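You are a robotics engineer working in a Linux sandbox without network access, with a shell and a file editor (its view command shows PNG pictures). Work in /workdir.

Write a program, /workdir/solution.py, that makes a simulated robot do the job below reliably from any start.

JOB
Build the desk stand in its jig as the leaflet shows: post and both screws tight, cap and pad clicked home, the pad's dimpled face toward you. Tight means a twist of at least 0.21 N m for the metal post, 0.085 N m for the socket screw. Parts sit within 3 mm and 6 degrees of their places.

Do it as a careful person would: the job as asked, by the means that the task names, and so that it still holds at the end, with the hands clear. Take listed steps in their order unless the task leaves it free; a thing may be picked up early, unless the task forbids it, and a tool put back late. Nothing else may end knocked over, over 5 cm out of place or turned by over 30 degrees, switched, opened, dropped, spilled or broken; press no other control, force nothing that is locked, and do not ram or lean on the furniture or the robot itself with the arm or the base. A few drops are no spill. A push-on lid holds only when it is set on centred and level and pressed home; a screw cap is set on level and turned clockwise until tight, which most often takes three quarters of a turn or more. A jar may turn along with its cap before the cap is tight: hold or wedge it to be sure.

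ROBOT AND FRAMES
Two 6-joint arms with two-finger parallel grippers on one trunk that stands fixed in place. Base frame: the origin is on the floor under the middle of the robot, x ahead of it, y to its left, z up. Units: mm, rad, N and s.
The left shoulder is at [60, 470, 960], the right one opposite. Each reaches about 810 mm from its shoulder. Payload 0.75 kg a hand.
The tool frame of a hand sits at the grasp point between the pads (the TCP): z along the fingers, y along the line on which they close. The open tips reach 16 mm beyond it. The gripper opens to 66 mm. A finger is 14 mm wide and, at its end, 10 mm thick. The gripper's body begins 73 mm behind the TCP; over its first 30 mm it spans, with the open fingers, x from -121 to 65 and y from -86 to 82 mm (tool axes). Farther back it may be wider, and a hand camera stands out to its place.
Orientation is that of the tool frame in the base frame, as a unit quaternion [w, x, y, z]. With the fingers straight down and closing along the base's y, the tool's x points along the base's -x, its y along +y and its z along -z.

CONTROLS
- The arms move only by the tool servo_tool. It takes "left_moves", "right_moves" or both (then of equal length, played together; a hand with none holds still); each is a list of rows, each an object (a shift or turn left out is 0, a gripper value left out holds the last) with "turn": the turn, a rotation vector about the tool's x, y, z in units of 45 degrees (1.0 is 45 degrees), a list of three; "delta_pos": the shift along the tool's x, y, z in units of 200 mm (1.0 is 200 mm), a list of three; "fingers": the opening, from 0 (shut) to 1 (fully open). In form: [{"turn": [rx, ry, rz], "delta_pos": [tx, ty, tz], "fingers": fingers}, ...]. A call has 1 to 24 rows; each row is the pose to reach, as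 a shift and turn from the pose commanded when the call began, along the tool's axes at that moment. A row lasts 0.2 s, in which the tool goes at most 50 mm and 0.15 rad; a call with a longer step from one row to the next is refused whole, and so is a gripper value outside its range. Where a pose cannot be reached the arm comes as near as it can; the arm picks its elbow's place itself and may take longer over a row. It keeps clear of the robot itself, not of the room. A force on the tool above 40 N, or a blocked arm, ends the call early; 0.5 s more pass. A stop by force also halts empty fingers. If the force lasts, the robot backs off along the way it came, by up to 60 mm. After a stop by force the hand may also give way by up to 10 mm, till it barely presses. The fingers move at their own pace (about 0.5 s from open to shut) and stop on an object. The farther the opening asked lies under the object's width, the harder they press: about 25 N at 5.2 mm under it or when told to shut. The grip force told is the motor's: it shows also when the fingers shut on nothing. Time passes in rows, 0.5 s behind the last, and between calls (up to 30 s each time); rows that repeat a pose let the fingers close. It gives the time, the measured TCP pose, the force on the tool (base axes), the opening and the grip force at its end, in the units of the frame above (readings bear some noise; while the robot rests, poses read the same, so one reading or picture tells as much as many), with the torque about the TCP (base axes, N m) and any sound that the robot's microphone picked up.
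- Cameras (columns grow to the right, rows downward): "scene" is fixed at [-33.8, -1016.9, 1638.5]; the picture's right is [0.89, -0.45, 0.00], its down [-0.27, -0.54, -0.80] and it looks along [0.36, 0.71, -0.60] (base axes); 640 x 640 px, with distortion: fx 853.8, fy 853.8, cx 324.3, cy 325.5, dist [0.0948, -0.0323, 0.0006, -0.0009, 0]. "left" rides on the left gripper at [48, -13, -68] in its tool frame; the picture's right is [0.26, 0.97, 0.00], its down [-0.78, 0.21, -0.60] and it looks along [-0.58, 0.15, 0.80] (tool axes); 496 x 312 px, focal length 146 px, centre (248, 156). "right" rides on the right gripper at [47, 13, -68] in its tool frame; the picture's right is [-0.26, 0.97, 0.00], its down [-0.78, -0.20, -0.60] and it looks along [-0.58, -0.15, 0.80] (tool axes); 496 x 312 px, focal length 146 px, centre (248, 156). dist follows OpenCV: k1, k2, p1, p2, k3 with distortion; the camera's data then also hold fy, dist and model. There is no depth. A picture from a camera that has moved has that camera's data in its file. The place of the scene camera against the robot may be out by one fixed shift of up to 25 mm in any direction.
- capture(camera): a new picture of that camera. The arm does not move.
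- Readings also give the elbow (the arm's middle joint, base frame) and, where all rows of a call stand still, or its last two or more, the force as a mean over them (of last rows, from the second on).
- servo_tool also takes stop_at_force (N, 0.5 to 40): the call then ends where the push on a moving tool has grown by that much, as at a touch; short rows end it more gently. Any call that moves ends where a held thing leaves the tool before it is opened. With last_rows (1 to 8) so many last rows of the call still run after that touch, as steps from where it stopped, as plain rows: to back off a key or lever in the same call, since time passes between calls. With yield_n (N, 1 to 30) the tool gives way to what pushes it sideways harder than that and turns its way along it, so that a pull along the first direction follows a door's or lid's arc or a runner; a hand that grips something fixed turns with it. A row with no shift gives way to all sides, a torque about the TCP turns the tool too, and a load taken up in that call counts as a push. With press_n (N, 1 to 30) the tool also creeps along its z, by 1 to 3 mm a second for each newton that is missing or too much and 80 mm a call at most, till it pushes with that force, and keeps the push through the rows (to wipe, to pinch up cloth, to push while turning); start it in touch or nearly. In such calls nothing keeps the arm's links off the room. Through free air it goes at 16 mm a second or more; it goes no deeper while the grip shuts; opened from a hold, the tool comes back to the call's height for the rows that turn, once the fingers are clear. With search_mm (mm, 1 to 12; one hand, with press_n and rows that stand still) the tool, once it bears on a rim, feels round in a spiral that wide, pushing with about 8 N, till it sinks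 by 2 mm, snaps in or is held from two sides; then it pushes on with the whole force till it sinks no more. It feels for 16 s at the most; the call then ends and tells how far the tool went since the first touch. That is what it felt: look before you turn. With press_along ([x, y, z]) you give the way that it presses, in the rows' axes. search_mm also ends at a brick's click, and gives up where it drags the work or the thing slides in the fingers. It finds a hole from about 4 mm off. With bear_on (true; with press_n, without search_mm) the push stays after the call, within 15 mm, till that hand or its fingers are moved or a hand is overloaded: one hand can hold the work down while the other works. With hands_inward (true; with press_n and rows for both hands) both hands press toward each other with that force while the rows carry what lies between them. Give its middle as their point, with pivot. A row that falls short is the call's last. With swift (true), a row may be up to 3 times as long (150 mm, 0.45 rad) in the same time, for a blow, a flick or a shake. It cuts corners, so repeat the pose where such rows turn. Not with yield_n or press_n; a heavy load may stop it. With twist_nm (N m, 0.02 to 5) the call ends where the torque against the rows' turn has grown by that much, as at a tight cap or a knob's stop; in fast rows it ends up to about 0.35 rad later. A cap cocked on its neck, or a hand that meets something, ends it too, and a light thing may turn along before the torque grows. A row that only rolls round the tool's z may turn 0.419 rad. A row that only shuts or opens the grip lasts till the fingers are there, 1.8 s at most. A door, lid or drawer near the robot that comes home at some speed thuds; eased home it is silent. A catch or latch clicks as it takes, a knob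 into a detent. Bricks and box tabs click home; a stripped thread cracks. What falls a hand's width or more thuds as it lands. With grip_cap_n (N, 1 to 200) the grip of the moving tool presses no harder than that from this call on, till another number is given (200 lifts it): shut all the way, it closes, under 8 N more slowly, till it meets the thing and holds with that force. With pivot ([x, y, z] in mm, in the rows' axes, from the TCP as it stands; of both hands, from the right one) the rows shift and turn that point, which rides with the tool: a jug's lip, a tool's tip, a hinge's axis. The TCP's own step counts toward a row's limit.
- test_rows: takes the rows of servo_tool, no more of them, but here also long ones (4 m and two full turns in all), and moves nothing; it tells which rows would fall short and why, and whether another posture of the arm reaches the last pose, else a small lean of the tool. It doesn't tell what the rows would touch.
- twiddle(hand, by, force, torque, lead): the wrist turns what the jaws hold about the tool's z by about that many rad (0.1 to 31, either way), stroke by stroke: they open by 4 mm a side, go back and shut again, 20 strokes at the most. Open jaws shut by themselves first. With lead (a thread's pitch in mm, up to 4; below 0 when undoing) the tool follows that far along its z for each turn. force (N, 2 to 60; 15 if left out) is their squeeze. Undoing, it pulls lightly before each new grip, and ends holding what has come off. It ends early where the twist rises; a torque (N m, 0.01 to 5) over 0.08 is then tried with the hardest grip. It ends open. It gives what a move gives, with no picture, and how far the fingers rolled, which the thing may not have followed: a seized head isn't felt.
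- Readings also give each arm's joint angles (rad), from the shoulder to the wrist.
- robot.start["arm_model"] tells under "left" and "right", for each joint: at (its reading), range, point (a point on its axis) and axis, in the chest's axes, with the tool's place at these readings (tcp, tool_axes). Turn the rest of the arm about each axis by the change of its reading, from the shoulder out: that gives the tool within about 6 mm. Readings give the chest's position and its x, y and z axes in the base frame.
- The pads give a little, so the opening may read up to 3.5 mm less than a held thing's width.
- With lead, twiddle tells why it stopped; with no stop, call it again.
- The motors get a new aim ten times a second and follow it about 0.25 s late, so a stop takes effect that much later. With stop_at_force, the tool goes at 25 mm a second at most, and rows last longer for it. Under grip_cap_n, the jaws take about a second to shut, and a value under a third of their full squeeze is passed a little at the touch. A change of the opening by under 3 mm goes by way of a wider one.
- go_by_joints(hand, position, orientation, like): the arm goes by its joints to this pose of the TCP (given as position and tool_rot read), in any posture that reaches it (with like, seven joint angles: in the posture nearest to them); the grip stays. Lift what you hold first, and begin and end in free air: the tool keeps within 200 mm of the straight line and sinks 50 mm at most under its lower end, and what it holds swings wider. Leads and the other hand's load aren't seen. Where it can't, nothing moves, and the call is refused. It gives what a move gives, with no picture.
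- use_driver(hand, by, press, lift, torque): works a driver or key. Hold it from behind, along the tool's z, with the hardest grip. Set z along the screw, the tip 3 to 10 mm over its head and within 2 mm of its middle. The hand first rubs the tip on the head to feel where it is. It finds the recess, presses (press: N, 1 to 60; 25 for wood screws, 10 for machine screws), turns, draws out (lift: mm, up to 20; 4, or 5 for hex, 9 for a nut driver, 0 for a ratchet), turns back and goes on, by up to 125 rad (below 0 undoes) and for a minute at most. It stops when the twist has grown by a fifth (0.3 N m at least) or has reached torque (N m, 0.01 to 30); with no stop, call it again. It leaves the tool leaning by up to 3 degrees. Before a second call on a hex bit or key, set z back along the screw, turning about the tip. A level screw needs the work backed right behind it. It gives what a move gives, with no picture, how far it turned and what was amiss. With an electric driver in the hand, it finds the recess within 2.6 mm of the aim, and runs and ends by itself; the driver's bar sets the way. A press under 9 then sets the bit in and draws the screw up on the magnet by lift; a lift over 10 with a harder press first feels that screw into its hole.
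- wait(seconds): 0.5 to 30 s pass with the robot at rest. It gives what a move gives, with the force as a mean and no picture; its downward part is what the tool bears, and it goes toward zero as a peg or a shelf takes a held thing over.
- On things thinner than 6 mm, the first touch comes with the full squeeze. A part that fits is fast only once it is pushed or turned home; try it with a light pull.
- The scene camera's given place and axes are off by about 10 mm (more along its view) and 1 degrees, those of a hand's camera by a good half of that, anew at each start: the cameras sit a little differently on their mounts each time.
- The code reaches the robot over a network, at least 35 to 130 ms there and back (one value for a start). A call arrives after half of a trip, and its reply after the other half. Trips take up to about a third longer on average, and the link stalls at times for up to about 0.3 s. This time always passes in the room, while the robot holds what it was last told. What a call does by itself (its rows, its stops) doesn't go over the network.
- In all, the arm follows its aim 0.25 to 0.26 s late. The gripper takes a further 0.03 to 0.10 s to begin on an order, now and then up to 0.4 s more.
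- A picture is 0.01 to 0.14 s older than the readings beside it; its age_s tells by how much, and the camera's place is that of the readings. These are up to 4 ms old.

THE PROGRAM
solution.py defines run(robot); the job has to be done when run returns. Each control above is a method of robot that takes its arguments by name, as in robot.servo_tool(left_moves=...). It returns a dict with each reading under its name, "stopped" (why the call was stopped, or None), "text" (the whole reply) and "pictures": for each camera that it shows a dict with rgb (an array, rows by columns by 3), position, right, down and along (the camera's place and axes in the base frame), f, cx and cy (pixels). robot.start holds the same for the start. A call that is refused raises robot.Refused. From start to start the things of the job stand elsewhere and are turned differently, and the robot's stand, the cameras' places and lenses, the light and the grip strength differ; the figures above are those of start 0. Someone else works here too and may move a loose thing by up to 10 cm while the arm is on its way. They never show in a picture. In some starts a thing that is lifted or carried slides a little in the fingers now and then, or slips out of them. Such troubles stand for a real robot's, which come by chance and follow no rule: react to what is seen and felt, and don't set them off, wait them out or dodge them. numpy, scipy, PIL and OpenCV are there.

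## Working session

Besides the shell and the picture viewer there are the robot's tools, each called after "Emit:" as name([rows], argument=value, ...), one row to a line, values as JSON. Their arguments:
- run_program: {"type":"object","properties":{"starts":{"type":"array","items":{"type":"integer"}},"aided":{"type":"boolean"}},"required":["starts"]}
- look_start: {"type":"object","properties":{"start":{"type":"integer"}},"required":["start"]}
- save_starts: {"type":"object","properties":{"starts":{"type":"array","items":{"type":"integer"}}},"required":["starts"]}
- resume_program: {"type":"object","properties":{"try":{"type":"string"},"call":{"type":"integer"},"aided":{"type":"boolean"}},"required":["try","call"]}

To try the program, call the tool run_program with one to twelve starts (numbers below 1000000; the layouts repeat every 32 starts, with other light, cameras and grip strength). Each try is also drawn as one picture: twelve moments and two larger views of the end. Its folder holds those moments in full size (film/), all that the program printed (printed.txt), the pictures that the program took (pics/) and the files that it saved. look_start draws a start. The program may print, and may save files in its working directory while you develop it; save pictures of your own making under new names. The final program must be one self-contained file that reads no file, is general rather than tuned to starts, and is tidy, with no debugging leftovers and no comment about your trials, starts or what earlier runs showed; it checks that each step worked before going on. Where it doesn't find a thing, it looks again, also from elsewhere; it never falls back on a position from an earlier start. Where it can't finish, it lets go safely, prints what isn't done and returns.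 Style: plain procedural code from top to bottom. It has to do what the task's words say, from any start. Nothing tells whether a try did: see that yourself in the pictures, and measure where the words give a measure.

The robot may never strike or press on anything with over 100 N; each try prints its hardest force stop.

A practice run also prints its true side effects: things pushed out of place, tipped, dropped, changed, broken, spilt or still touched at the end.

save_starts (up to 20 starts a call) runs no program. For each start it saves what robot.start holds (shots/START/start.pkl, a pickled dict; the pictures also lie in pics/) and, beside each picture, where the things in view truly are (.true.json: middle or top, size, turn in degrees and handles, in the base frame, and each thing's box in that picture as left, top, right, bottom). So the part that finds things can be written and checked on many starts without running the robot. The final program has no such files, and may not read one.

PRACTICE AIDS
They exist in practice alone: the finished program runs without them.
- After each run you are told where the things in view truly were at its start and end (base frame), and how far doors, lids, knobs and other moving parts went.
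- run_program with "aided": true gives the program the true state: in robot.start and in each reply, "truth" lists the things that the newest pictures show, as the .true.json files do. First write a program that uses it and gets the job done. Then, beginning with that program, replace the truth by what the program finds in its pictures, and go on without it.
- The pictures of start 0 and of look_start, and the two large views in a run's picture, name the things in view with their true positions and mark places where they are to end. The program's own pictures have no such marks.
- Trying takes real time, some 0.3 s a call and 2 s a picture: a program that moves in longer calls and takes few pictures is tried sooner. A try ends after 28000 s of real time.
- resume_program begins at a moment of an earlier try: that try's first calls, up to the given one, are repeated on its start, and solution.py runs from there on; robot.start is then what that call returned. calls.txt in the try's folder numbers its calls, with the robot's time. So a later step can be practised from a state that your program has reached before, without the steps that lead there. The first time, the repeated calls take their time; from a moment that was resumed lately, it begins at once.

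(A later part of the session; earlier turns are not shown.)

```bash
cd /workdir; cat src/p6*
```

```text
# ---------------------------------------------------------------- choosing a grip

ALL_ROUND, LENGTHWISE, CROSSWISE = range(24), (0, 12), (6, 18)
# Where a part may be pinched: along it, the fingertips' height on it, its width there, the headings, the cost.
GRIPS = {
    'foot': [(0, 16, 15.6, ALL_ROUND, 0)],
    'weight': [(0, .3, 56, ALL_ROUND, 0)],
    'dome': [(0, 25, 39, ALL_ROUND, 0)],
    'post': [(0, 63, 32, ALL_ROUND, 0), (0, 91, 21.2, ALL_ROUND, 1)],
    'sleeve': [(0, 59, 40, ALL_ROUND, 0)],
    'collar': [(0, 3, 42, ALL_ROUND, 0), (50, 19, 10.2, ALL_ROUND, 30)],
    'cap': [(0, 2, 39.2, ALL_ROUND, 0)],
    'nylon': [(0, -7, 24, ALL_ROUND, 0), (0, .3, 24, ALL_ROUND, 20)],
    'arm': [(35, 2, 17.5, LENGTHWISE, 0), (89, 19, 10.2, ALL_ROUND, 30)],
    'cup': [(0, .6, 22, ALL_ROUND, 0)],
    'screw': [(0, 12, 9.6, ALL_ROUND, 0)],
    'holder': [(34, 13, 17.5, LENGTHWISE, 0), (0, 2, 24, ALL_ROUND, 2), (34, 17, 24, CROSSWISE, 3)],
    'pad': [(0, 90, 8, LENGTHWISE, 0), (0, 70, 8, LENGTHWISE, 1)],
}
LYING_GRIPS = {'post': [(-3, 9, 32, LENGTHWISE, 0)], 'sleeve': [(0, 13, 40, LENGTHWISE, 0)],
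               'screw': [(6, .8, 9.6, LENGTHWISE, 0), (.2, .8, 18.5, CROSSWISE, 6)]}
SQUEEZE = {'nylon': 6}
# Where each part ends: on what, where on it, how far above that its way is free, and where it begins to fit closely.
SEATS = {
    'foot': ('jig', at(z=8), 5, 5),
    'weight1': ('foot', at(z=4), 48, 31),
    'weight2': ('foot', at(z=10), 42, 25),
    'dome': ('foot', at(z=4), 48, 18.5),
    'post': ('foot', at(z=42), 10, 10),
    'sleeve': ('post', at(), 111, 81),
    'collar': ('post', at(z=81.7), 30, 30),
    'cap': ('post', at(z=102), 9, 9),
    'nylon1': ('collar', at(50, 0, 12), 19, 19),
    'arm': ('collar', at(50, 0, 14), 17, 17),
    'cup1': ('arm', at(z=13.3), 4.4, 4.4),
    'nylon2': ('arm', at(89, 0, 13.3), 19, 19),
    'screw1': ('cup1', at(z=.2), 6, 5.7),
    'holder': ('arm', at(89, 0, 15.3), 17, 17),
    'cup2': ('holder', at(z=13.3), 4.4, 4.4),
    'screw2': ('cup2', at(z=.2), 6, 5.7),
    'pad': ('holder', at(34, 0, 11.5), 20.5, 20.5),
}
HEADINGS = np.arange(0, 360, 15) * DEG
TILTS = np.array([0, 6, 12, 18, 24, 30, 36, 42, 48, -12, -24, -36]) * DEG
RELAY_COST = 5
# How much wider than a part the fingers open: as a rule, and where room is short.
SPARES = (18, 8)
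SMALL, STURDY = ('nylon', 'cup', 'screw'), ('foot', 'weight', 'dome', 'post', 'sleeve', 'collar', 'cap')


def seat_of(name):
    """Where a part is to end, turned as the jig is."""
    base, place = SEATS[name][:2]
    T, jig = pose_of(base) @ place, pose_of('jig')
    if name in FORKS:
        way = apply(jig, FORKS[name]) - T[:3, 3]
        return at(*T[:3, 3], np.arctan2(way[1], way[0]))
    return T @ at(yaw=yaw_of(jig) - yaw_of(T))


def lift_for(name):
    return 45 if name == 'pad' else 25


@functools.cache
def grips_of(kind, lying):
    """The tool's poses on a part, its widths and the costs, in rows that differ only by a turn about the part's axis."""
    grips, widths, costs = [], [], []
    for along, tips, width, headings, cost in (LYING_GRIPS if lying else GRIPS)[kind]:
        fingers = np.vstack([finger_points(FINGER_POINTS, side, width + 4) for side in (-1, 1)])
        for tilt, ahead in itertools.product(TILTS, HEADINGS[list(headings)] if lying else [0]):
            point = np.array([along, 0, tips + 6.8 * np.cos(tilt) + 4.3 * abs(np.sin(tilt))])
            grips.append([at(yaw=turn) @ invert(LYING[kind]) @ tool_pose(point, ahead, tilt) if lying else tool_pose(point, turn, tilt)
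                          for turn in HEADINGS])
            widths.append(width)
            costs.append([cost + (tilt / .5) ** 2 if (lying or k in headings) and clearance(SHAPES[kind], apply(grip, fingers)).min() > 0
                          else FREE for k, grip in enumerate(grips[-1])])
    return np.array(grips), widths, np.array(costs)


def grips_on(name):
    return grips_of(kind_of(name), kind_of(name) in LYING and is_lying(pose_of(name)))


def resting(name):
    return levelled(name, pose_of(name))


def grip_room(name, hand, poses, gap, lift):
    return np.minimum(*(arm_room(hand, [raised(T, up) for T in poses], min(OPENING, gap), [name]) for up in (0, lift)))


def efforts(name, pose, lift=25, spares=SPARES):
    """For each hand and grip, what it costs to hold a part at a pose and to lift it from there; FREE where it can't."""
    grips, widths, own = grips_on(name)
    costs = np.full((len(HANDS), *own.shape), FREE)
    for h, hand in enumerate(HANDS):
        for row, poses in enumerate(pose @ grips):
            able = [k for k, T in enumerate(poses)
                    if own[row, k] < FREE and abs(T[2, 1]) < .3 and joints_allow(hand, T) and joints_allow(hand, raised(T, lift))]
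            for narrow, spare in enumerate(spares):
                room = grip_room(name, hand, poses[able], widths[row] + spare, lift) if able else []
                for k, free in zip(able, room):
                    q, far = joints_for(hand, poses[k]), max(0, stretch(hand, poses[k]) - 545)
                    if free > 0:
                        costs[h, row, k] = ((q[5] / 2.2) ** 2 + (q[3] / .8) ** 2 + (far / 25) ** 2 + 8 * abs(poses[k, 2, 1])
                                            + 6 / (free + 1) + 6 * narrow)
                able = [k for k, free in zip(able, room) if -spare / 3 < free <= 0]
    return costs


def best_way(name, taking, giving=0., precise=True):
    """The cheapest hand and grip for a carry. A round part may arrive at any turn; a precise carry wants a view from above."""
    grips, widths, own = grips_on(name)
    giving = giving + np.zeros_like(taking)
    if precise:
        eyes = (grips @ MOUNT['right'])[..., :3, 3]
        giving += own + (np.arctan2(np.hypot(eyes[..., 0], eyes[..., 1]), eyes[..., 2]) / .7) ** 2
    taking = taking + (0 if precise else np.minimum(own, 2 + own / 8))
    total = taking + (giving.min(2, keepdims=True) if kind_of(name) in ROUND else giving)
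    h, row, k = np.unravel_index(total.argmin(), total.shape)
    turn = HEADINGS[giving[h, row].argmin()] - HEADINGS[k] if kind_of(name) in ROUND else 0
    return {'cost': total[h, row, k], 'hand': HANDS[h], 'grip': grips[row, k], 'width': widths[row], 'turn': turn, 'spot': None}


def cheapest(name, ways):
    way = min(ways, key=lambda way: way['cost'])
    if way['cost'] >= FREE / 2:
        raise RuntimeError('no grip reaches the ' + name)
    return way


def free_spots(name):
    """Places on the mat, clear of everything, that lie well for one hand or for both."""
    kind = kind_of(name)
    points = np.array([(x, y, TABLE + 9) for x in range(260, 540, 15) for y in range(-450, 400, 15)], float)
    radius = 30 + np.hypot(*(apply(resting(name), OUTLINE[kind]) - middle_of(name, resting(name)))[:, :2].T).max()
    cells = ((points[:, :2] - BENCH[::2]) / CELL).astype(int)
    mat = cv2.blur(state['mat'], (int(radius),) * 2)[tuple(cells.T)]
    points = points[(mat > .8) & (room_round(points, [name]) > radius - 15) & (room_round(points - 8 * UP, [name]) > 8)]
    far = np.array([np.maximum(np.hypot(*(points - SHOULDER[hand])[:, :2].T), 400) for hand in HANDS])
    spots = []
    for order_of_merit in (far[0], far[1], far.max(0), far.max(0), far.max(0)):
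        apart = [p for p in points[np.argsort(order_of_merit)] if all(np.linalg.norm(p - other) > 70 for other in spots)]
        spots += apart[:1]
    return [at(x, y, TABLE) for x, y, _ in spots]


def relay(name, taking, spot, onward):
    """The way to a spot on the mat, with the cost of going on from there."""
    there = efforts(name, spot, lift_for(name))
    way = best_way(name, taking, there, False)
    return dict(way, spot=spot, cost=way['cost'] / 2 + RELAY_COST + onward(there))


def plan_raising(name):
    """The way to stand a fallen part up, or else to lay it so that this can be done."""
    taking, spots = efforts(name, resting(name)), free_spots(name)
    standing = [efforts(name, spot) for spot in spots]
    ways = [dict(best_way(name, taking, there, False), spot=spot) for spot, there in zip(spots, standing)]
    if all(way['cost'] > 3 * RELAY_COST for way in ways):
        ways += [relay(name, taking, spot @ at(yaw=yaw) @ LYING[kind_of(name)],
                       lambda there: best_way(name, there, np.min(standing, axis=0), False)['cost'])
                 for spot in spots[:3] for yaw in HEADINGS[::2]]
    return cheapest(name, ways or [{'cost': FREE}])


def plan_carry(name, direct=False, aside=False):
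    """The way to take a part to its seat, or else to a spot from which that goes better."""
    kind = kind_of(name)
    if kind in LYING and is_lying(pose_of(name)):
        return plan_raising(name)
    taking, lowest = efforts(name, resting(name), lift_for(name)), SEATS[name][3] - 8 if kind == 'nylon' else 2
    giving = 0 if aside else efforts(name, raised(seat_of(name), lowest), SEATS[name][2] + 10 - lowest, [6])
    ways = [best_way(name, taking, FREE if aside else giving)]
    if ways[0]['cost'] > (FREE / 2 if direct or kind in SMALL else RELAY_COST + 5) and kind not in ('pad', 'nylon'):
        ways += [relay(name, taking, spot @ at(yaw=yaw) @ at(*-BALL[kind][0][:2]), lambda there: best_way(name, there, giving)['cost'])
                 for spot in free_spots(name) for yaw in ([0] if kind in ROUND else HEADINGS[::3])]
    return cheapest(name, ways)


# ---------------------------------------------------------------- handling

HOVER, LIGHT, FIRM = 3., 2.8, 3.6
# Where a part is tried on its seat: along the line of sight, where the doubt is greatest, and across it.
PECKS = ((0, 0), (0, 0), (1, 0), (-1, 0), (0, .8), (0, -.8), (1.8, .5), (-1.8, -.5), (1, -1.2), (-1, 1.2))
CREEP, SLIDE = np.array([.5, .1, .5, .5 * DEG, 3 * DEG, .5 * DEG]), np.array([2.5, .1, 2.5, 1.5 * DEG, 7 * DEG, 4 * DEG])


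def grip_pose(name, way, height=0.):
    return within_reach(way['hand'], raised(resting(name) @ way['grip'], height))


def approach(name, way):
    """Brings the open hand over a part. Gives whether the part is there."""
    hand, loose, was = way['hand'], things[name]['on'] is None, pose_of(name)
    clear = top_of(name, was) - apply(grip_pose(name, way), PINCH)[2] + 7
    roomy = grip_room(name, hand, [grip_pose(name, way)], way['width'] + SPARES[0], 25)[0] > -.5
    park(OTHER[hand])
    travel(hand, grip_pose(name, way, clear + 30), gap=min(OPENING, way['width'] + SPARES[0 if roomy else 1]))
    for side, turn in ((2.5, 2), (6, 10)):
        if loose:
            loosen_on_ground(name, side, turn)
        before = middle_of(name, pose_of(name))
        support = look(hand, name)
        if support > SURE or not loose:
            break
    if side > 5 and np.linalg.norm(middle_of(name, pose_of(name)) - before) > 8:
        return False
    if support > .15:
        move(hand, grip_pose(name, way, clear + 6), pace=20)
        support = look(hand, name)
    return support > (SURE if loose else .25)


def grasp(name, way):
    """Takes the fingers down round a part and shuts them."""
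    hand, slack = way['hand'], .65 if kind_of(name) in SMALL else 1.1
    height = pose_of(hand)[2, 3] - grip_pose(name, way)[2, 3]
    move(hand, grip_pose(name, way, height - 4), grip_pose(name, way, 3), pace=12)
    look(hand, name)
    settle(hand, grip_pose(name, way), PINCH, 1.2 * slack, slack, 5)
    for _ in range(3):
        set_gap(hand, 0, SQUEEZE.get(kind_of(name), 200))
        if gap_of(hand) < way['width'] + .5:
            break
    if not -5 < gap_of(hand) - way['width'] < 3:
        open_and_rise(hand, way['width'])
        if name not in state['built']:
            lose(name, False)
        raise RuntimeError('the fingers missed the ' + name)


def pick(name, way):
    """Grasps a part and lifts it. The fingers centre it between them and set it upright in that direction."""
    hand, grip = way['hand'], way['grip']
    grasp(name, way)
    state['origin'] = dict(way, turn=0, spot=resting(name))
    hand_over(name, hand)
    things[name]['width'] = way['width']
    pinch = at(*apply(grip, PINCH), np.arctan2(-grip[0, 1], grip[1, 1]))
    loosen(name, np.array([.7, 2, .4, 2 * DEG, 1.5 * DEG, 2 * DEG]), pinch)
    pin(name, pinch, hand, invert(grip) @ pinch, np.array([FREE, .2, FREE, .7 * DEG, FREE, FREE]))
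    move(hand, within_reach(hand, raised(pose_of(hand), lift_for(name))), pace=10)
    look_at_load(hand)


def look_at_load(hand, jolt=1.):
    """Looks how the held part lies in the fingers. It creeps a little with each jolt, and with a full one it may have slid."""
    name, view = held_by(hand), snapshot(hand)
    pinch = invert(things[name]['pose']) @ frame(p=PINCH)
    loosen(name, jolt * CREEP, pinch)
    loosen(name, spread(0, 0, 0, jolt * {'foot': 4, 'collar': 2}.get(name, 0)), frame(p=pinch[:3, 3]))
    if jolt == 1:
        cov, unmoved = state['cov'].copy(), support_of(view, name, FREE)
        loosen(name, SLIDE, pinch)
        if support_of(view, name, FREE) < unmoved + .05:
            state['cov'] = cov
    track_all(view, name)


def bear_down(hand, push, way, held_up=0.):
    """Sinks by a way at most, until the hand is held up by a push. Gives the mm of command by which it is held up."""
    floor = apply(pose_of(hand), PINCH)[2] - way
    while held_up < push / STIFFNESS and way > 0:
        step = min(way + 1.5, 2 + push / STIFFNESS - held_up, 6)
        held_up += step - sink(hand, step)
        way = apply(pose_of(hand), PINCH)[2] - floor
    return held_up


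def open_and_rise(hand, width):
    set_gap(hand, min(OPENING, width + 14))
    move(hand, within_reach(hand, raised(pose_of(hand), 35)), pace=12)


def set_down(name, way):
    hand, spot = way['hand'], way['spot']

    def over(height):
        return within_reach(hand, raised(spot, height) @ at(yaw=way['turn']) @ invert(things[name]['pose']))

    travel(hand, over(lift_for(name)))
    look_at_load(hand)
    move(hand, over(8), pace=10)
    settle(hand, over(3), PINCH, 3, 1.5, 2)
    bear_down(hand, LIGHT, 12)
    put_loose(name, raised(resting(name), spot[2, 3] - resting(name)[2, 3]))
    open_and_rise(hand, way['width'])
    look(hand, name)


def over_seat(name, height):
    """The tool's pose that has the held part at a height over its seat; a round part keeps the turn that it has."""
    return seat_of(name) @ at(z=height, yaw=state['turn']) @ invert(things[name]['pose'])


def above_seat(name):
    seat = seat_of(name)
    return rot_z(yaw_of(seat)) @ apply(invert(seat), pose_of(name)[:3, 3])


def bring(name, way):
    hand, (_, _, free, close) = way['hand'], SEATS[name]
    state['turn'] = way['turn']
    travel(hand, within_reach(hand, over_seat(name, free + 25)))
    may_have_shifted()
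    look_at_load(hand)
    move(hand, over_seat(name, free + 9), pace=10)
    look_at_load(hand, .3)
    if free > close + 10:
        move(hand, over_seat(name, free + 4), over_seat(name, close + 7), pace=8)
        look_at_load(hand, .3)


def may_have_shifted():
    """The stand has play in its nest, the collar turns on the post, and the arm and the holder swing in their forks."""
    for name, deviations in (('foot', spread(.3, 0, .05, .3)), ('collar', spread(.1, .1, .4, 1.2))):
        if name in state['built']:
            loosen(name, deviations)
    for name in FORKS:
        if name in state['built']:
            base, place = SEATS[name][:2]
            loosen(name, spread(.3, .15, .3, .8), invert(things[name]['pose']) @ at(*FORKS[name]))
            pin(name, at(z=7), base, place @ at(z=7, yaw=yaw_of(invert(pose_of(base)) @ pose_of(name))), spread(.6, FREE, FREE, FREE))


def line_up(name, hand, shift):
    """Holds the part just over its seat, where the shoulder alone will swing it in."""
    spot, (_, _, free, close) = things[name]['pose'][:3, 3], SEATS[name]
    height = HOVER + (free - close if free < close + 10 else 0)

    def goal():
        down = joint_effects(hand, apply(pose_of(hand), spot))[:3, 1]
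        hover = np.clip(above_seat(name)[2] - close, height - 1, height + 1)
        return at(*(hover * down / down[2] + shift)) @ over_seat(name, close)

    slack = .7 if kind_of(name) in STURDY else .55
    for tries in (2, 3, 3):
        settle(hand, goal(), spot, .8 * slack, 1.2, tries)
        look_at_load(hand, .1)
        if is_at(hand, goal(), spot, slack, 1.3):
            break


def wiggle(hand, sway, roll):
    """Sways the wrist round in loops and rolls it to and fro while the hand bears down. Gives how far it sank."""
    tip = apply(pose_of(hand), PINCH)
    aim = at_ease(hand) * (1 - LEAN) + joints_for(hand, state['command'][hand]) * LEAN
    bend = np.linalg.pinv(joint_effects(hand, tip)[:2, 3:5], .2)
    steer(hand, [aim + np.clip(min(k, 19 - k) / 4, 0, 1) * np.r_[0, 0, 0, sway * bend @ [np.cos(k), np.sin(k)], roll * np.sin(.65 * k)]
                 for k in range(21)])
    return tip[2] - apply(pose_of(hand), PINCH)[2]


def work_down(name, hand, floor, enough, firm):
    """Bears the part down toward a floor over its seat. Where it catches, a firm hand wiggles it. Gives whether it got low enough."""
    held_up = 0
    for share in (0, .6, 1) if firm else (0,):
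        if share:
            held_up -= wiggle(hand, 7 * share, 3.5 * DEG * share * (kind_of(name) not in ROUND))
        held_up = bear_down(hand, FIRM if firm or name in SCREWS else LIGHT, above_seat(name)[2] - floor, held_up)
        if above_seat(name)[2] < enough:
            break
    if above_seat(name)[2] > enough - .7:
        may_have_shifted()
        look_at_load(hand, .3 if name in SCREWS else 1)
    return above_seat(name)[2] < enough


def enter(name, hand):
    """Pecks round the seat until the part goes in. A screw first touches the top of its washer, to learn its own height."""
    base, _, _, close = SEATS[name]
    inside = 1.5 if name == 'foot' else close - (6 if kind_of(name) == 'nylon' else 3)
    sight = seat_of(name)[:3, 3] - locate_camera(hand)[0][:3, 3]
    axes = rot_z(np.arctan2(sight[1], sight[0]))[:, :2]
    if name in SCREWS:
        line_up(name, hand, axes @ (0, 5))
        bear_down(hand, FIRM, 12)
        pin(name, np.eye(4), base, at(z=SHAPES['cup'][0][4]), spread(FREE, .2, FREE, FREE))
    for shift in PECKS:
        line_up(name, hand, axes @ shift)
        if work_down(name, hand, inside - .8, inside, kind_of(name) in STURDY):
            return True
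        if name != 'foot' and kind_of(name) != 'nylon':
            inside = max(inside, min(above_seat(name)[2], close + .5) - 2.6)
    return False


def rest_height(name):
    """How far over its seat a part comes to lie: a tower bears it up where the collar droops."""
    return max(0, apply(pose_of('jig'), FORKS[name])[2] - seat_of(name)[2, 3]) if name in FORKS else 0


def lower(name, hand):
    """Takes the entered part down to its seat. Where it lands beside its fork, it is lifted and set down again."""
    rest = rest_height(name)
    while above_seat(name)[2] > rest + 13:
        before = above_seat(name)[2]
        glide(hand, over_seat(name, max(before - 14, rest + 9)))
        if before - above_seat(name)[2] < 1.5:
            break
    for nudge in (0, .8, -.8, 0) if name in FORKS else ():
        if work_down(name, hand, rest - 3, rest + 2, True):
            return True
        jig = pose_of('jig')
        fork = apply(invert(seat_of(name)) @ jig, FORKS[name])[0]
        aside = apply(invert(jig) @ pose_of(name), np.array([fork, 0, 0]))[1]
        glide(hand, at(*jig[:3, 1] * (nudge - .5 * aside)) @ over_seat(name, rest + 10))
    return work_down(name, hand, rest - 3, rest + 2 + (name == 'dome'), True)


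def feed(hand):
    """Works an entered screw down onto its thread."""
    held_up = bear_down(hand, FIRM, 8)
    bear_down(hand, FIRM, 4, held_up - wiggle(hand, 3.5, 0))


def clicks_due(*names):
    """How many of the parts that click, among the built and the named, have not been heard to hold."""
    return len(set(CLICKED) & {*state['built'], *names}) - state['sounds'].count('snap') + state['sounds'].count('pop')


def press_home(name, hand):
    """Presses harder and harder until the part clicks. Gives whether it did, or is down all the same."""
    held_up, snaps = 0, state['sounds'].count('snap')
    if above_seat(name)[2] > 9:
        glide(hand, over_seat(name, 6))
    while clicks_due(name) > 0 and state['sounds'].count('snap') == snaps and held_up < 26 / STIFFNESS:
        held_up += 3.5 - sink(hand, 3.5)
    if held_up > 20:
        sink(hand, 12 - held_up)
    return state['sounds'].count('snap') > snaps or clicks_due(name) <= 0 or above_seat(name)[2] < 3


def go_home(name, hand):
    """Takes a part that has entered all the way down; a washer falls there by itself. Gives whether that worked."""
    if name in SCREWS:
        feed(hand)
    return kind_of(name) in SMALL or (press_home if name in CLICKED else lower)(name, hand)


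def shows_seated(name, view, last, least):
    """Whether a view shows a part, left at a pose, on its seat."""
    seat, kind = seat_of(name), kind_of(name)
    base = 'jig' if name in FORKS else SEATS[name][0]
    pose = invert(pose_of(base)) @ seat @ at(z=rest_height(name), yaw=yaw_of(invert(seat) @ last))
    put(name, base, pose, spread(1.8, .6, 3, 0) if kind == 'cup' else spread(.6, 1.2, 1.5, 0 if kind in ROUND else 4 if name == 'foot' else 2))
    may_have_shifted()
    support, lie = track_all(view, name), to_twist(invert(seat_of(name)) @ pose_of(name))
    if name in CLICKED and clicks_due(name) <= 0:
        return True
    if name == 'foot' and (np.hypot(*lie[3:5]) > 2.2 * DEG or abs(lie[5]) > 4 * DEG) or kind == 'nylon' and not is_pale(view, name):
        return False
    return support > least and np.hypot(*lie[:2]) < (5 if kind == 'cup' else 2.5)


def is_seated(name, hand, last, least=.3):
    """Looks whether a part that has left the hand lies on its seat, if need be from elsewhere too."""
    return shows_seated(name, snapshot(hand), last, least) or any(
        shows_seated(name, view, last, least + .05) for view in peek(np.r_[seat_of(name)[:2, 3], top_of(name, seat_of(name))], .6))


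def let_go(name, way):
    """Opens the hand and looks at the part. Gives whether it lies on its seat."""
    last = pose_of(name)
    hand_over(name, None)
    open_and_rise(way['hand'], way['width'])
    return is_seated(name, way['hand'], last)


def centre(name):
    """Shifts a cup washer that lies beside the middle of its pin, by shutting the fingers round that middle."""
    for _ in range(3):
        off = above_seat(name) * [1, 1, 0]
        if np.linalg.norm(off) < 1:
            break
        closing = (resting(name) @ grips_on(name)[0])[..., :3, 1]
        way = cheapest(name, [best_way(name, efforts(name, resting(name)) + 12 * (1 - (closing @ off) ** 2 / (off @ off)))])
        approach(name, way)
        grasp(name, dict(way, grip=invert(resting(name)) @ at(*-above_seat(name)[:2]) @ resting(name) @ way['grip']))
        open_and_rise(way['hand'], way['width'])
        is_seated(name, way['hand'], pose_of(name))
    base, place = SEATS[name][:2]
    pin(name, np.eye(4), base, place @ at(yaw=yaw_of(invert(pose_of(base)) @ pose_of(name))), spread(FREE, .4, .5, FREE))


def secure():
    """Presses the cap or the pad again where one was heard to pop off."""
    for name in CLICKED * 2:
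        if name in state['built'] and clicks_due() > 0:
            way = cheapest(name, [best_way(name, efforts(name, resting(name)))])
            may_have_shifted()
            approach(name, way)
            grasp(name, way)
            press_home(name, way['hand'])
            open_and_rise(way['hand'], way['width'])


# ---------------------------------------------------------------- tightening

PITCH, ROLL_END = 1.25, 2.35
AXLE = np.array([.8, 0, 16.5])
# What a threaded part bears on and how far over that it ends, where the fingertips may turn it (height and width),
# how far it surely turns freely, the torque beyond friction that shows it tight, and how many grips must find that.
THREADS = {'post': ('foot', 37, ((100, 32), (80, 32), (60, 32)), 22, .26, 1),
           'screw1': ('cup1', -6.6, ((7.2, 9.6),), 37, .04, 3),
           'screw2': ('cup2', -6.6, ((7.2, 9.6),), 37, .04, 3)}


def twist_on(hand):
    return -pose_of(hand)[:3, 2] @ state['reply'][hand + '_moment']


def roll_of(hand):
    return SIDE[hand] * state['joints'][hand][5]


def roll_to(hand, aim, roll, pace):
    start = SIDE[hand] * aim[5]
    angles = np.linspace(start, roll, 2 + int(abs(roll - start) / pace))
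    steer(hand, [aim + (SIDE[hand] * angle - aim[5]) * ROLL for angle in angles])


def wind_up(hand, torque):
    """Turns on in small steps. Gives whether the wrist came to bear the torque."""
    aim, borne = at_ease(hand), [0, 0, 0, 0]
    while len(borne) < 11 and np.mean(borne[-4:]) < torque or len(borne) < 8:
        aim = aim + SIDE[hand] * 4.5 * DEG * ROLL
        steer(hand, [aim])
        borne.append(twist_on(hand))
    relax(hand)
    return np.mean(borne[-4:]) >= torque


def turning_pose(name, hand, height, tilt):
    """The tool over a threaded part with its roll wound back. Its fingers close across the jig and so centre the part."""
    jig, part = pose_of('jig'), pose_of(name)
    point = apply(part, (pose_of(THREADS[name][0])[2, 3] + height - part[2, 3]) * UP)
    point -= jig[:3, 1] * np.clip(apply(invert(jig), point)[1], -1.5, 1.5)
    out = point - SHOULDER[hand]
    heading = np.arctan2(out[1], out[0])
    roll = (heading - yaw_of(jig) + 2.8) % np.pi - 2.8
    return frame(rot_z(heading) @ rot_y(-tilt) @ DOWN, point) @ at(yaw=roll) @ frame(p=-AXLE)


def tighten(name):
    """Turns a part in, stroke by stroke. Near the end the strokes go bit by bit, and the wrist feels for the torque."""
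    base, end, holds, free_turn, torque, proofs = THREADS[name]
    hand = min(HANDS, key=lambda hand: np.linalg.norm(pose_of(name)[:3, 3] - SHOULDER[hand]) - 15 * SIDE[hand] * (name != 'post'))
    choices = [(height, width, tilt) for tilt in np.arange(0, 11, 2) * DEG for height, width in holds]
    height, width, tilt = min(choices, key=lambda c: max(stretch(hand, turning_pose(name, hand, c[0], c[2])) - 575, 0) + 100 * c[2])
    top = pose_of(name)[2, 3] + max(s[4] for s in SHAPES[kind_of(name)]) - pose_of(base)[2, 3]
    gap, idle, tight = width + (10 if name == 'post' else 6.5), [.03] * 3, 0
    things[name].setdefault('turned', 0)

    def over(level):
        return within_reach(hand, turning_pose(name, hand, level, tilt))

    def to_go():
        return max(pose_of(name)[2, 3] - pose_of(base)[2, 3] - end, 0)

    park(OTHER[hand])
    travel(hand, over(top + 25), gap=gap + 4)
    look(hand, name)
    move(hand, over(top + 6), pace=10)
    look(hand, name)
    move(hand, over(top + 3), over(height + 3), pace=10, gap=gap)
    for stroke in range(30):
        if stroke % 3 == 0 or tight or not is_at(hand, over(height + .5 * to_go()), AXLE, 1.2, 2):
            may_have_shifted()
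            look(hand, name)
        settle(hand, over(height + .5 * to_go()), AXLE, .8, .9, 4)
        set_gap(hand, 0)
        start, turned = roll_of(hand), things[name]['turned']
        if not -3.5 < gap_of(hand) - width < 2:
            raise RuntimeError('the fingers missed the ' + name)
        while roll_of(hand) < ROLL_END - .1:
            bearing = at_ease(hand) + (friction(state['joints'][hand])[1] + .1 * DEG * (turned < 5)) * LEAN
            roll_to(hand, bearing, min(max(start + free_turn - turned, roll_of(hand) + .8), ROLL_END), .15 if turned < 2 else .3)
            if turned + roll_of(hand) - start < free_turn - 1:
                idle.append(twist_on(hand))
            if twist_on(hand) > np.median(idle) + max(.7 * torque, .1 * (turned < free_turn - 5)):
                break
        feel = roll_of(hand) < ROLL_END - .1 or twist_on(hand) > np.median(idle) + .7 * torque or tight
        tight = tight + 1 if feel and (name == 'post' or turned > free_turn - 3) and wind_up(hand, np.median(idle) + torque) else 0
        things[name]['turned'] += roll_of(hand) - start
        things[name]['pose'] = raised(things[name]['pose'], -min(.92 * (roll_of(hand) - start) * PITCH / (2 * np.pi), to_go()))
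        loosen(name, spread(.1, .3, .3, 0))
        set_gap(hand, gap)
        if tight == proofs:
            break
        roll_to(hand, at_ease(hand), start, .4)
    move(hand, within_reach(hand, raised(pose_of(hand), top - height + 25)), pace=12)
    if tight < proofs:
        raise RuntimeError('the ' + name + ' did not come tight')
    for part, on, place in [('collar', 'post', SEATS['collar'][1])] * (name == 'screw1') + [(name, base, at(z=end))]:
        loosen(part, spread(0, 1, 2, 0))
        pin(part, np.eye(4), on, place @ at(yaw=yaw_of(invert(pose_of(on)) @ pose_of(part))), spread(FREE, .3, .5, FREE))
    look(hand, name)
```

```bash
cd /workdir; cat src/p7*
```

```text
# ---------------------------------------------------------------- the job

def is_over_seat(name, pose):
    return SEATS[name][0] in ('jig', *state['built']) and np.hypot(*(pose - seat_of(name))[:2, 3]) < 12


def is_where_left(name):
    """Looks for a lost part where it last was; for one that left the fingers, on its seat or where it was taken up."""
    last, dropped = state['lost'][name], state['dropped'] == name
    state['dropped'] = None
    if dropped and is_over_seat(name, last):
        return seen_close(name, [raised(seat_of(name), height) for height in np.arange(SEATS[name][3], 0, -6)], 2.5)
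    if dropped and np.hypot(*(last - state['origin']['spot'])[:2, 3]) > 30:
        return False
    return seen_close(name, lies_like(name, state['origin']['spot'] if dropped else last))


def find_again(name):
    """Looks for a part where it was, then round there, then over the whole bench."""
    if name in state['lost'] and is_where_left(name):
        return
    x, y, _ = middle = middle_of(name, state['lost'].get(name, at(450, -80, TABLE)))
    hand = min(HANDS, key=lambda hand: np.linalg.norm(middle - SHOULDER[hand]))
    out = np.arctan2(y - SHOULDER[hand][1], x - SHOULDER[hand][0])
    ring = [(x - 90 * np.cos(a), y - 90 * np.sin(a), a / DEG, 10) for a in out + np.array([-90, -45, 0, 45, 90]) * DEG]
    near = (max(x - 140, BENCH[0]), x + 140, y - 140, y + 140)
    whole = [(hand, [(x + 25, y - 30, heading + 25, tilt) for x, y, heading, tilt in STATIONS[hand]]) for hand in HANDS]
    views = []
    for box, rounds, heights in ((near, [(hand, ring)], (895, 935, 975, 1015)), (BENCH, whole, (935, 975, 1015))):
        for hand, stations in rounds:
            views += tour(hand, stations, heights)
        poses = likely_poses(name, views, plan_views(views, box, 1.8), box, True) if views else []
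        take_reply(state['reply'])
        if any(seen_close(name, lies_like(name, pose)) for _, pose in poses[:3 if box is near else 8]):
            return
    raise RuntimeError('the ' + name + ' is not to be seen')


def take(name, aside=False):
    """Gets a part into a hand that can fit it, by way of a free spot where that is needed, or only sets it aside."""
    for attempt in range(7):
        if name in SCREWS and name in things:
            lose(name, False)
        if name not in things:
            find_again(name)
        way = plan_carry(name, attempt > 2, aside)
        if not approach(name, way):
            lose(name, False)
            continue
        pick(name, way)
        if way['spot'] is not None:
            set_down(name, way)
        if way['spot'] is None or aside:
            return way
    raise RuntimeError('the ' + name + ' could not be taken')


def slid_home(name):
    """Looks whether a part that left the fingers over its seat has found the way down by itself."""
    if state['dropped'] != name or not is_over_seat(name, state['lost'][name]):
        return False
    if not is_seated(name, state['origin']['hand'], state['lost'][name], .42):
        del things[name]
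    return name in things


def fit(name):
    if name not in state['built'] and not slid_home(name):
        way = take(name)
        for _ in range(2):
            bring(name, way)
            if enter(name, way['hand']) and go_home(name, way['hand']):
                break
        else:
            raise RuntimeError('the ' + name + ' did not go home')
        if not let_go(name, way):
            lose(name, True)
            raise RuntimeError('the ' + name + ' is not on its seat')
    state['built'] += [name] * (name not in state['built'])
    state['dropped'] = None
    if kind_of(name) == 'cup':
        centre(name)
    if name in THREADS:
        tighten(name)


def back_off():
    """Puts a held part back where it was, and lifts the hands clear."""
    for hand in HANDS:
        if held_by(hand):
            set_down(held_by(hand), state['origin'])
        elif arm_room(hand, [pose_of(hand)], gap_of(hand))[0] < 15:
            open_and_rise(hand, gap_of(hand) - 8)


def persist(step, *arguments):
    """Does a step, and starts it anew after a trouble."""
    for attempt in range(4):
        try:
            if attempt:
                back_off()
            return step(*arguments)
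        except (RuntimeError, state['robot'].Refused) as trouble:
            print('Trouble:', trouble)
    raise RuntimeError('gave up')


def clear_jig():
    """Sets aside the screws that stand where the foot or the arm is to go."""
    for name in SCREWS:
        x, y, _ = apply(invert(pose_of('jig')), (pose_of(name) if name in things else state['lost'].get(name, at()))[:3, 3])
        if np.hypot(x, y) < 68 or (0 < x < 125 and abs(y) < 45):
            take(name, aside=True)


def build(names):
    for name in names:
        persist(fit, name)
        persist(secure)
        state['done'].append(name)


def withdraw():
    back_off()
    for hand in HANDS:
        park(hand)


def run(robot):
    begin(robot)
    for hand in HANDS:
        seat_camera(view_from(hand, robot.start['pictures'][hand]))
    try:
        persist(survey)
        persist(clear_jig)
        build(SEATS)
        if clicks_due() > 0:
            print('Not done: the cap or the pad has not clicked')
    except RuntimeError:
        print('Not done:', ', '.join(name for name in SEATS if name not in state['done']))
    try:
        persist(withdraw)
    except RuntimeError:
        print('Not done: the hands are not back at the sides')
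```

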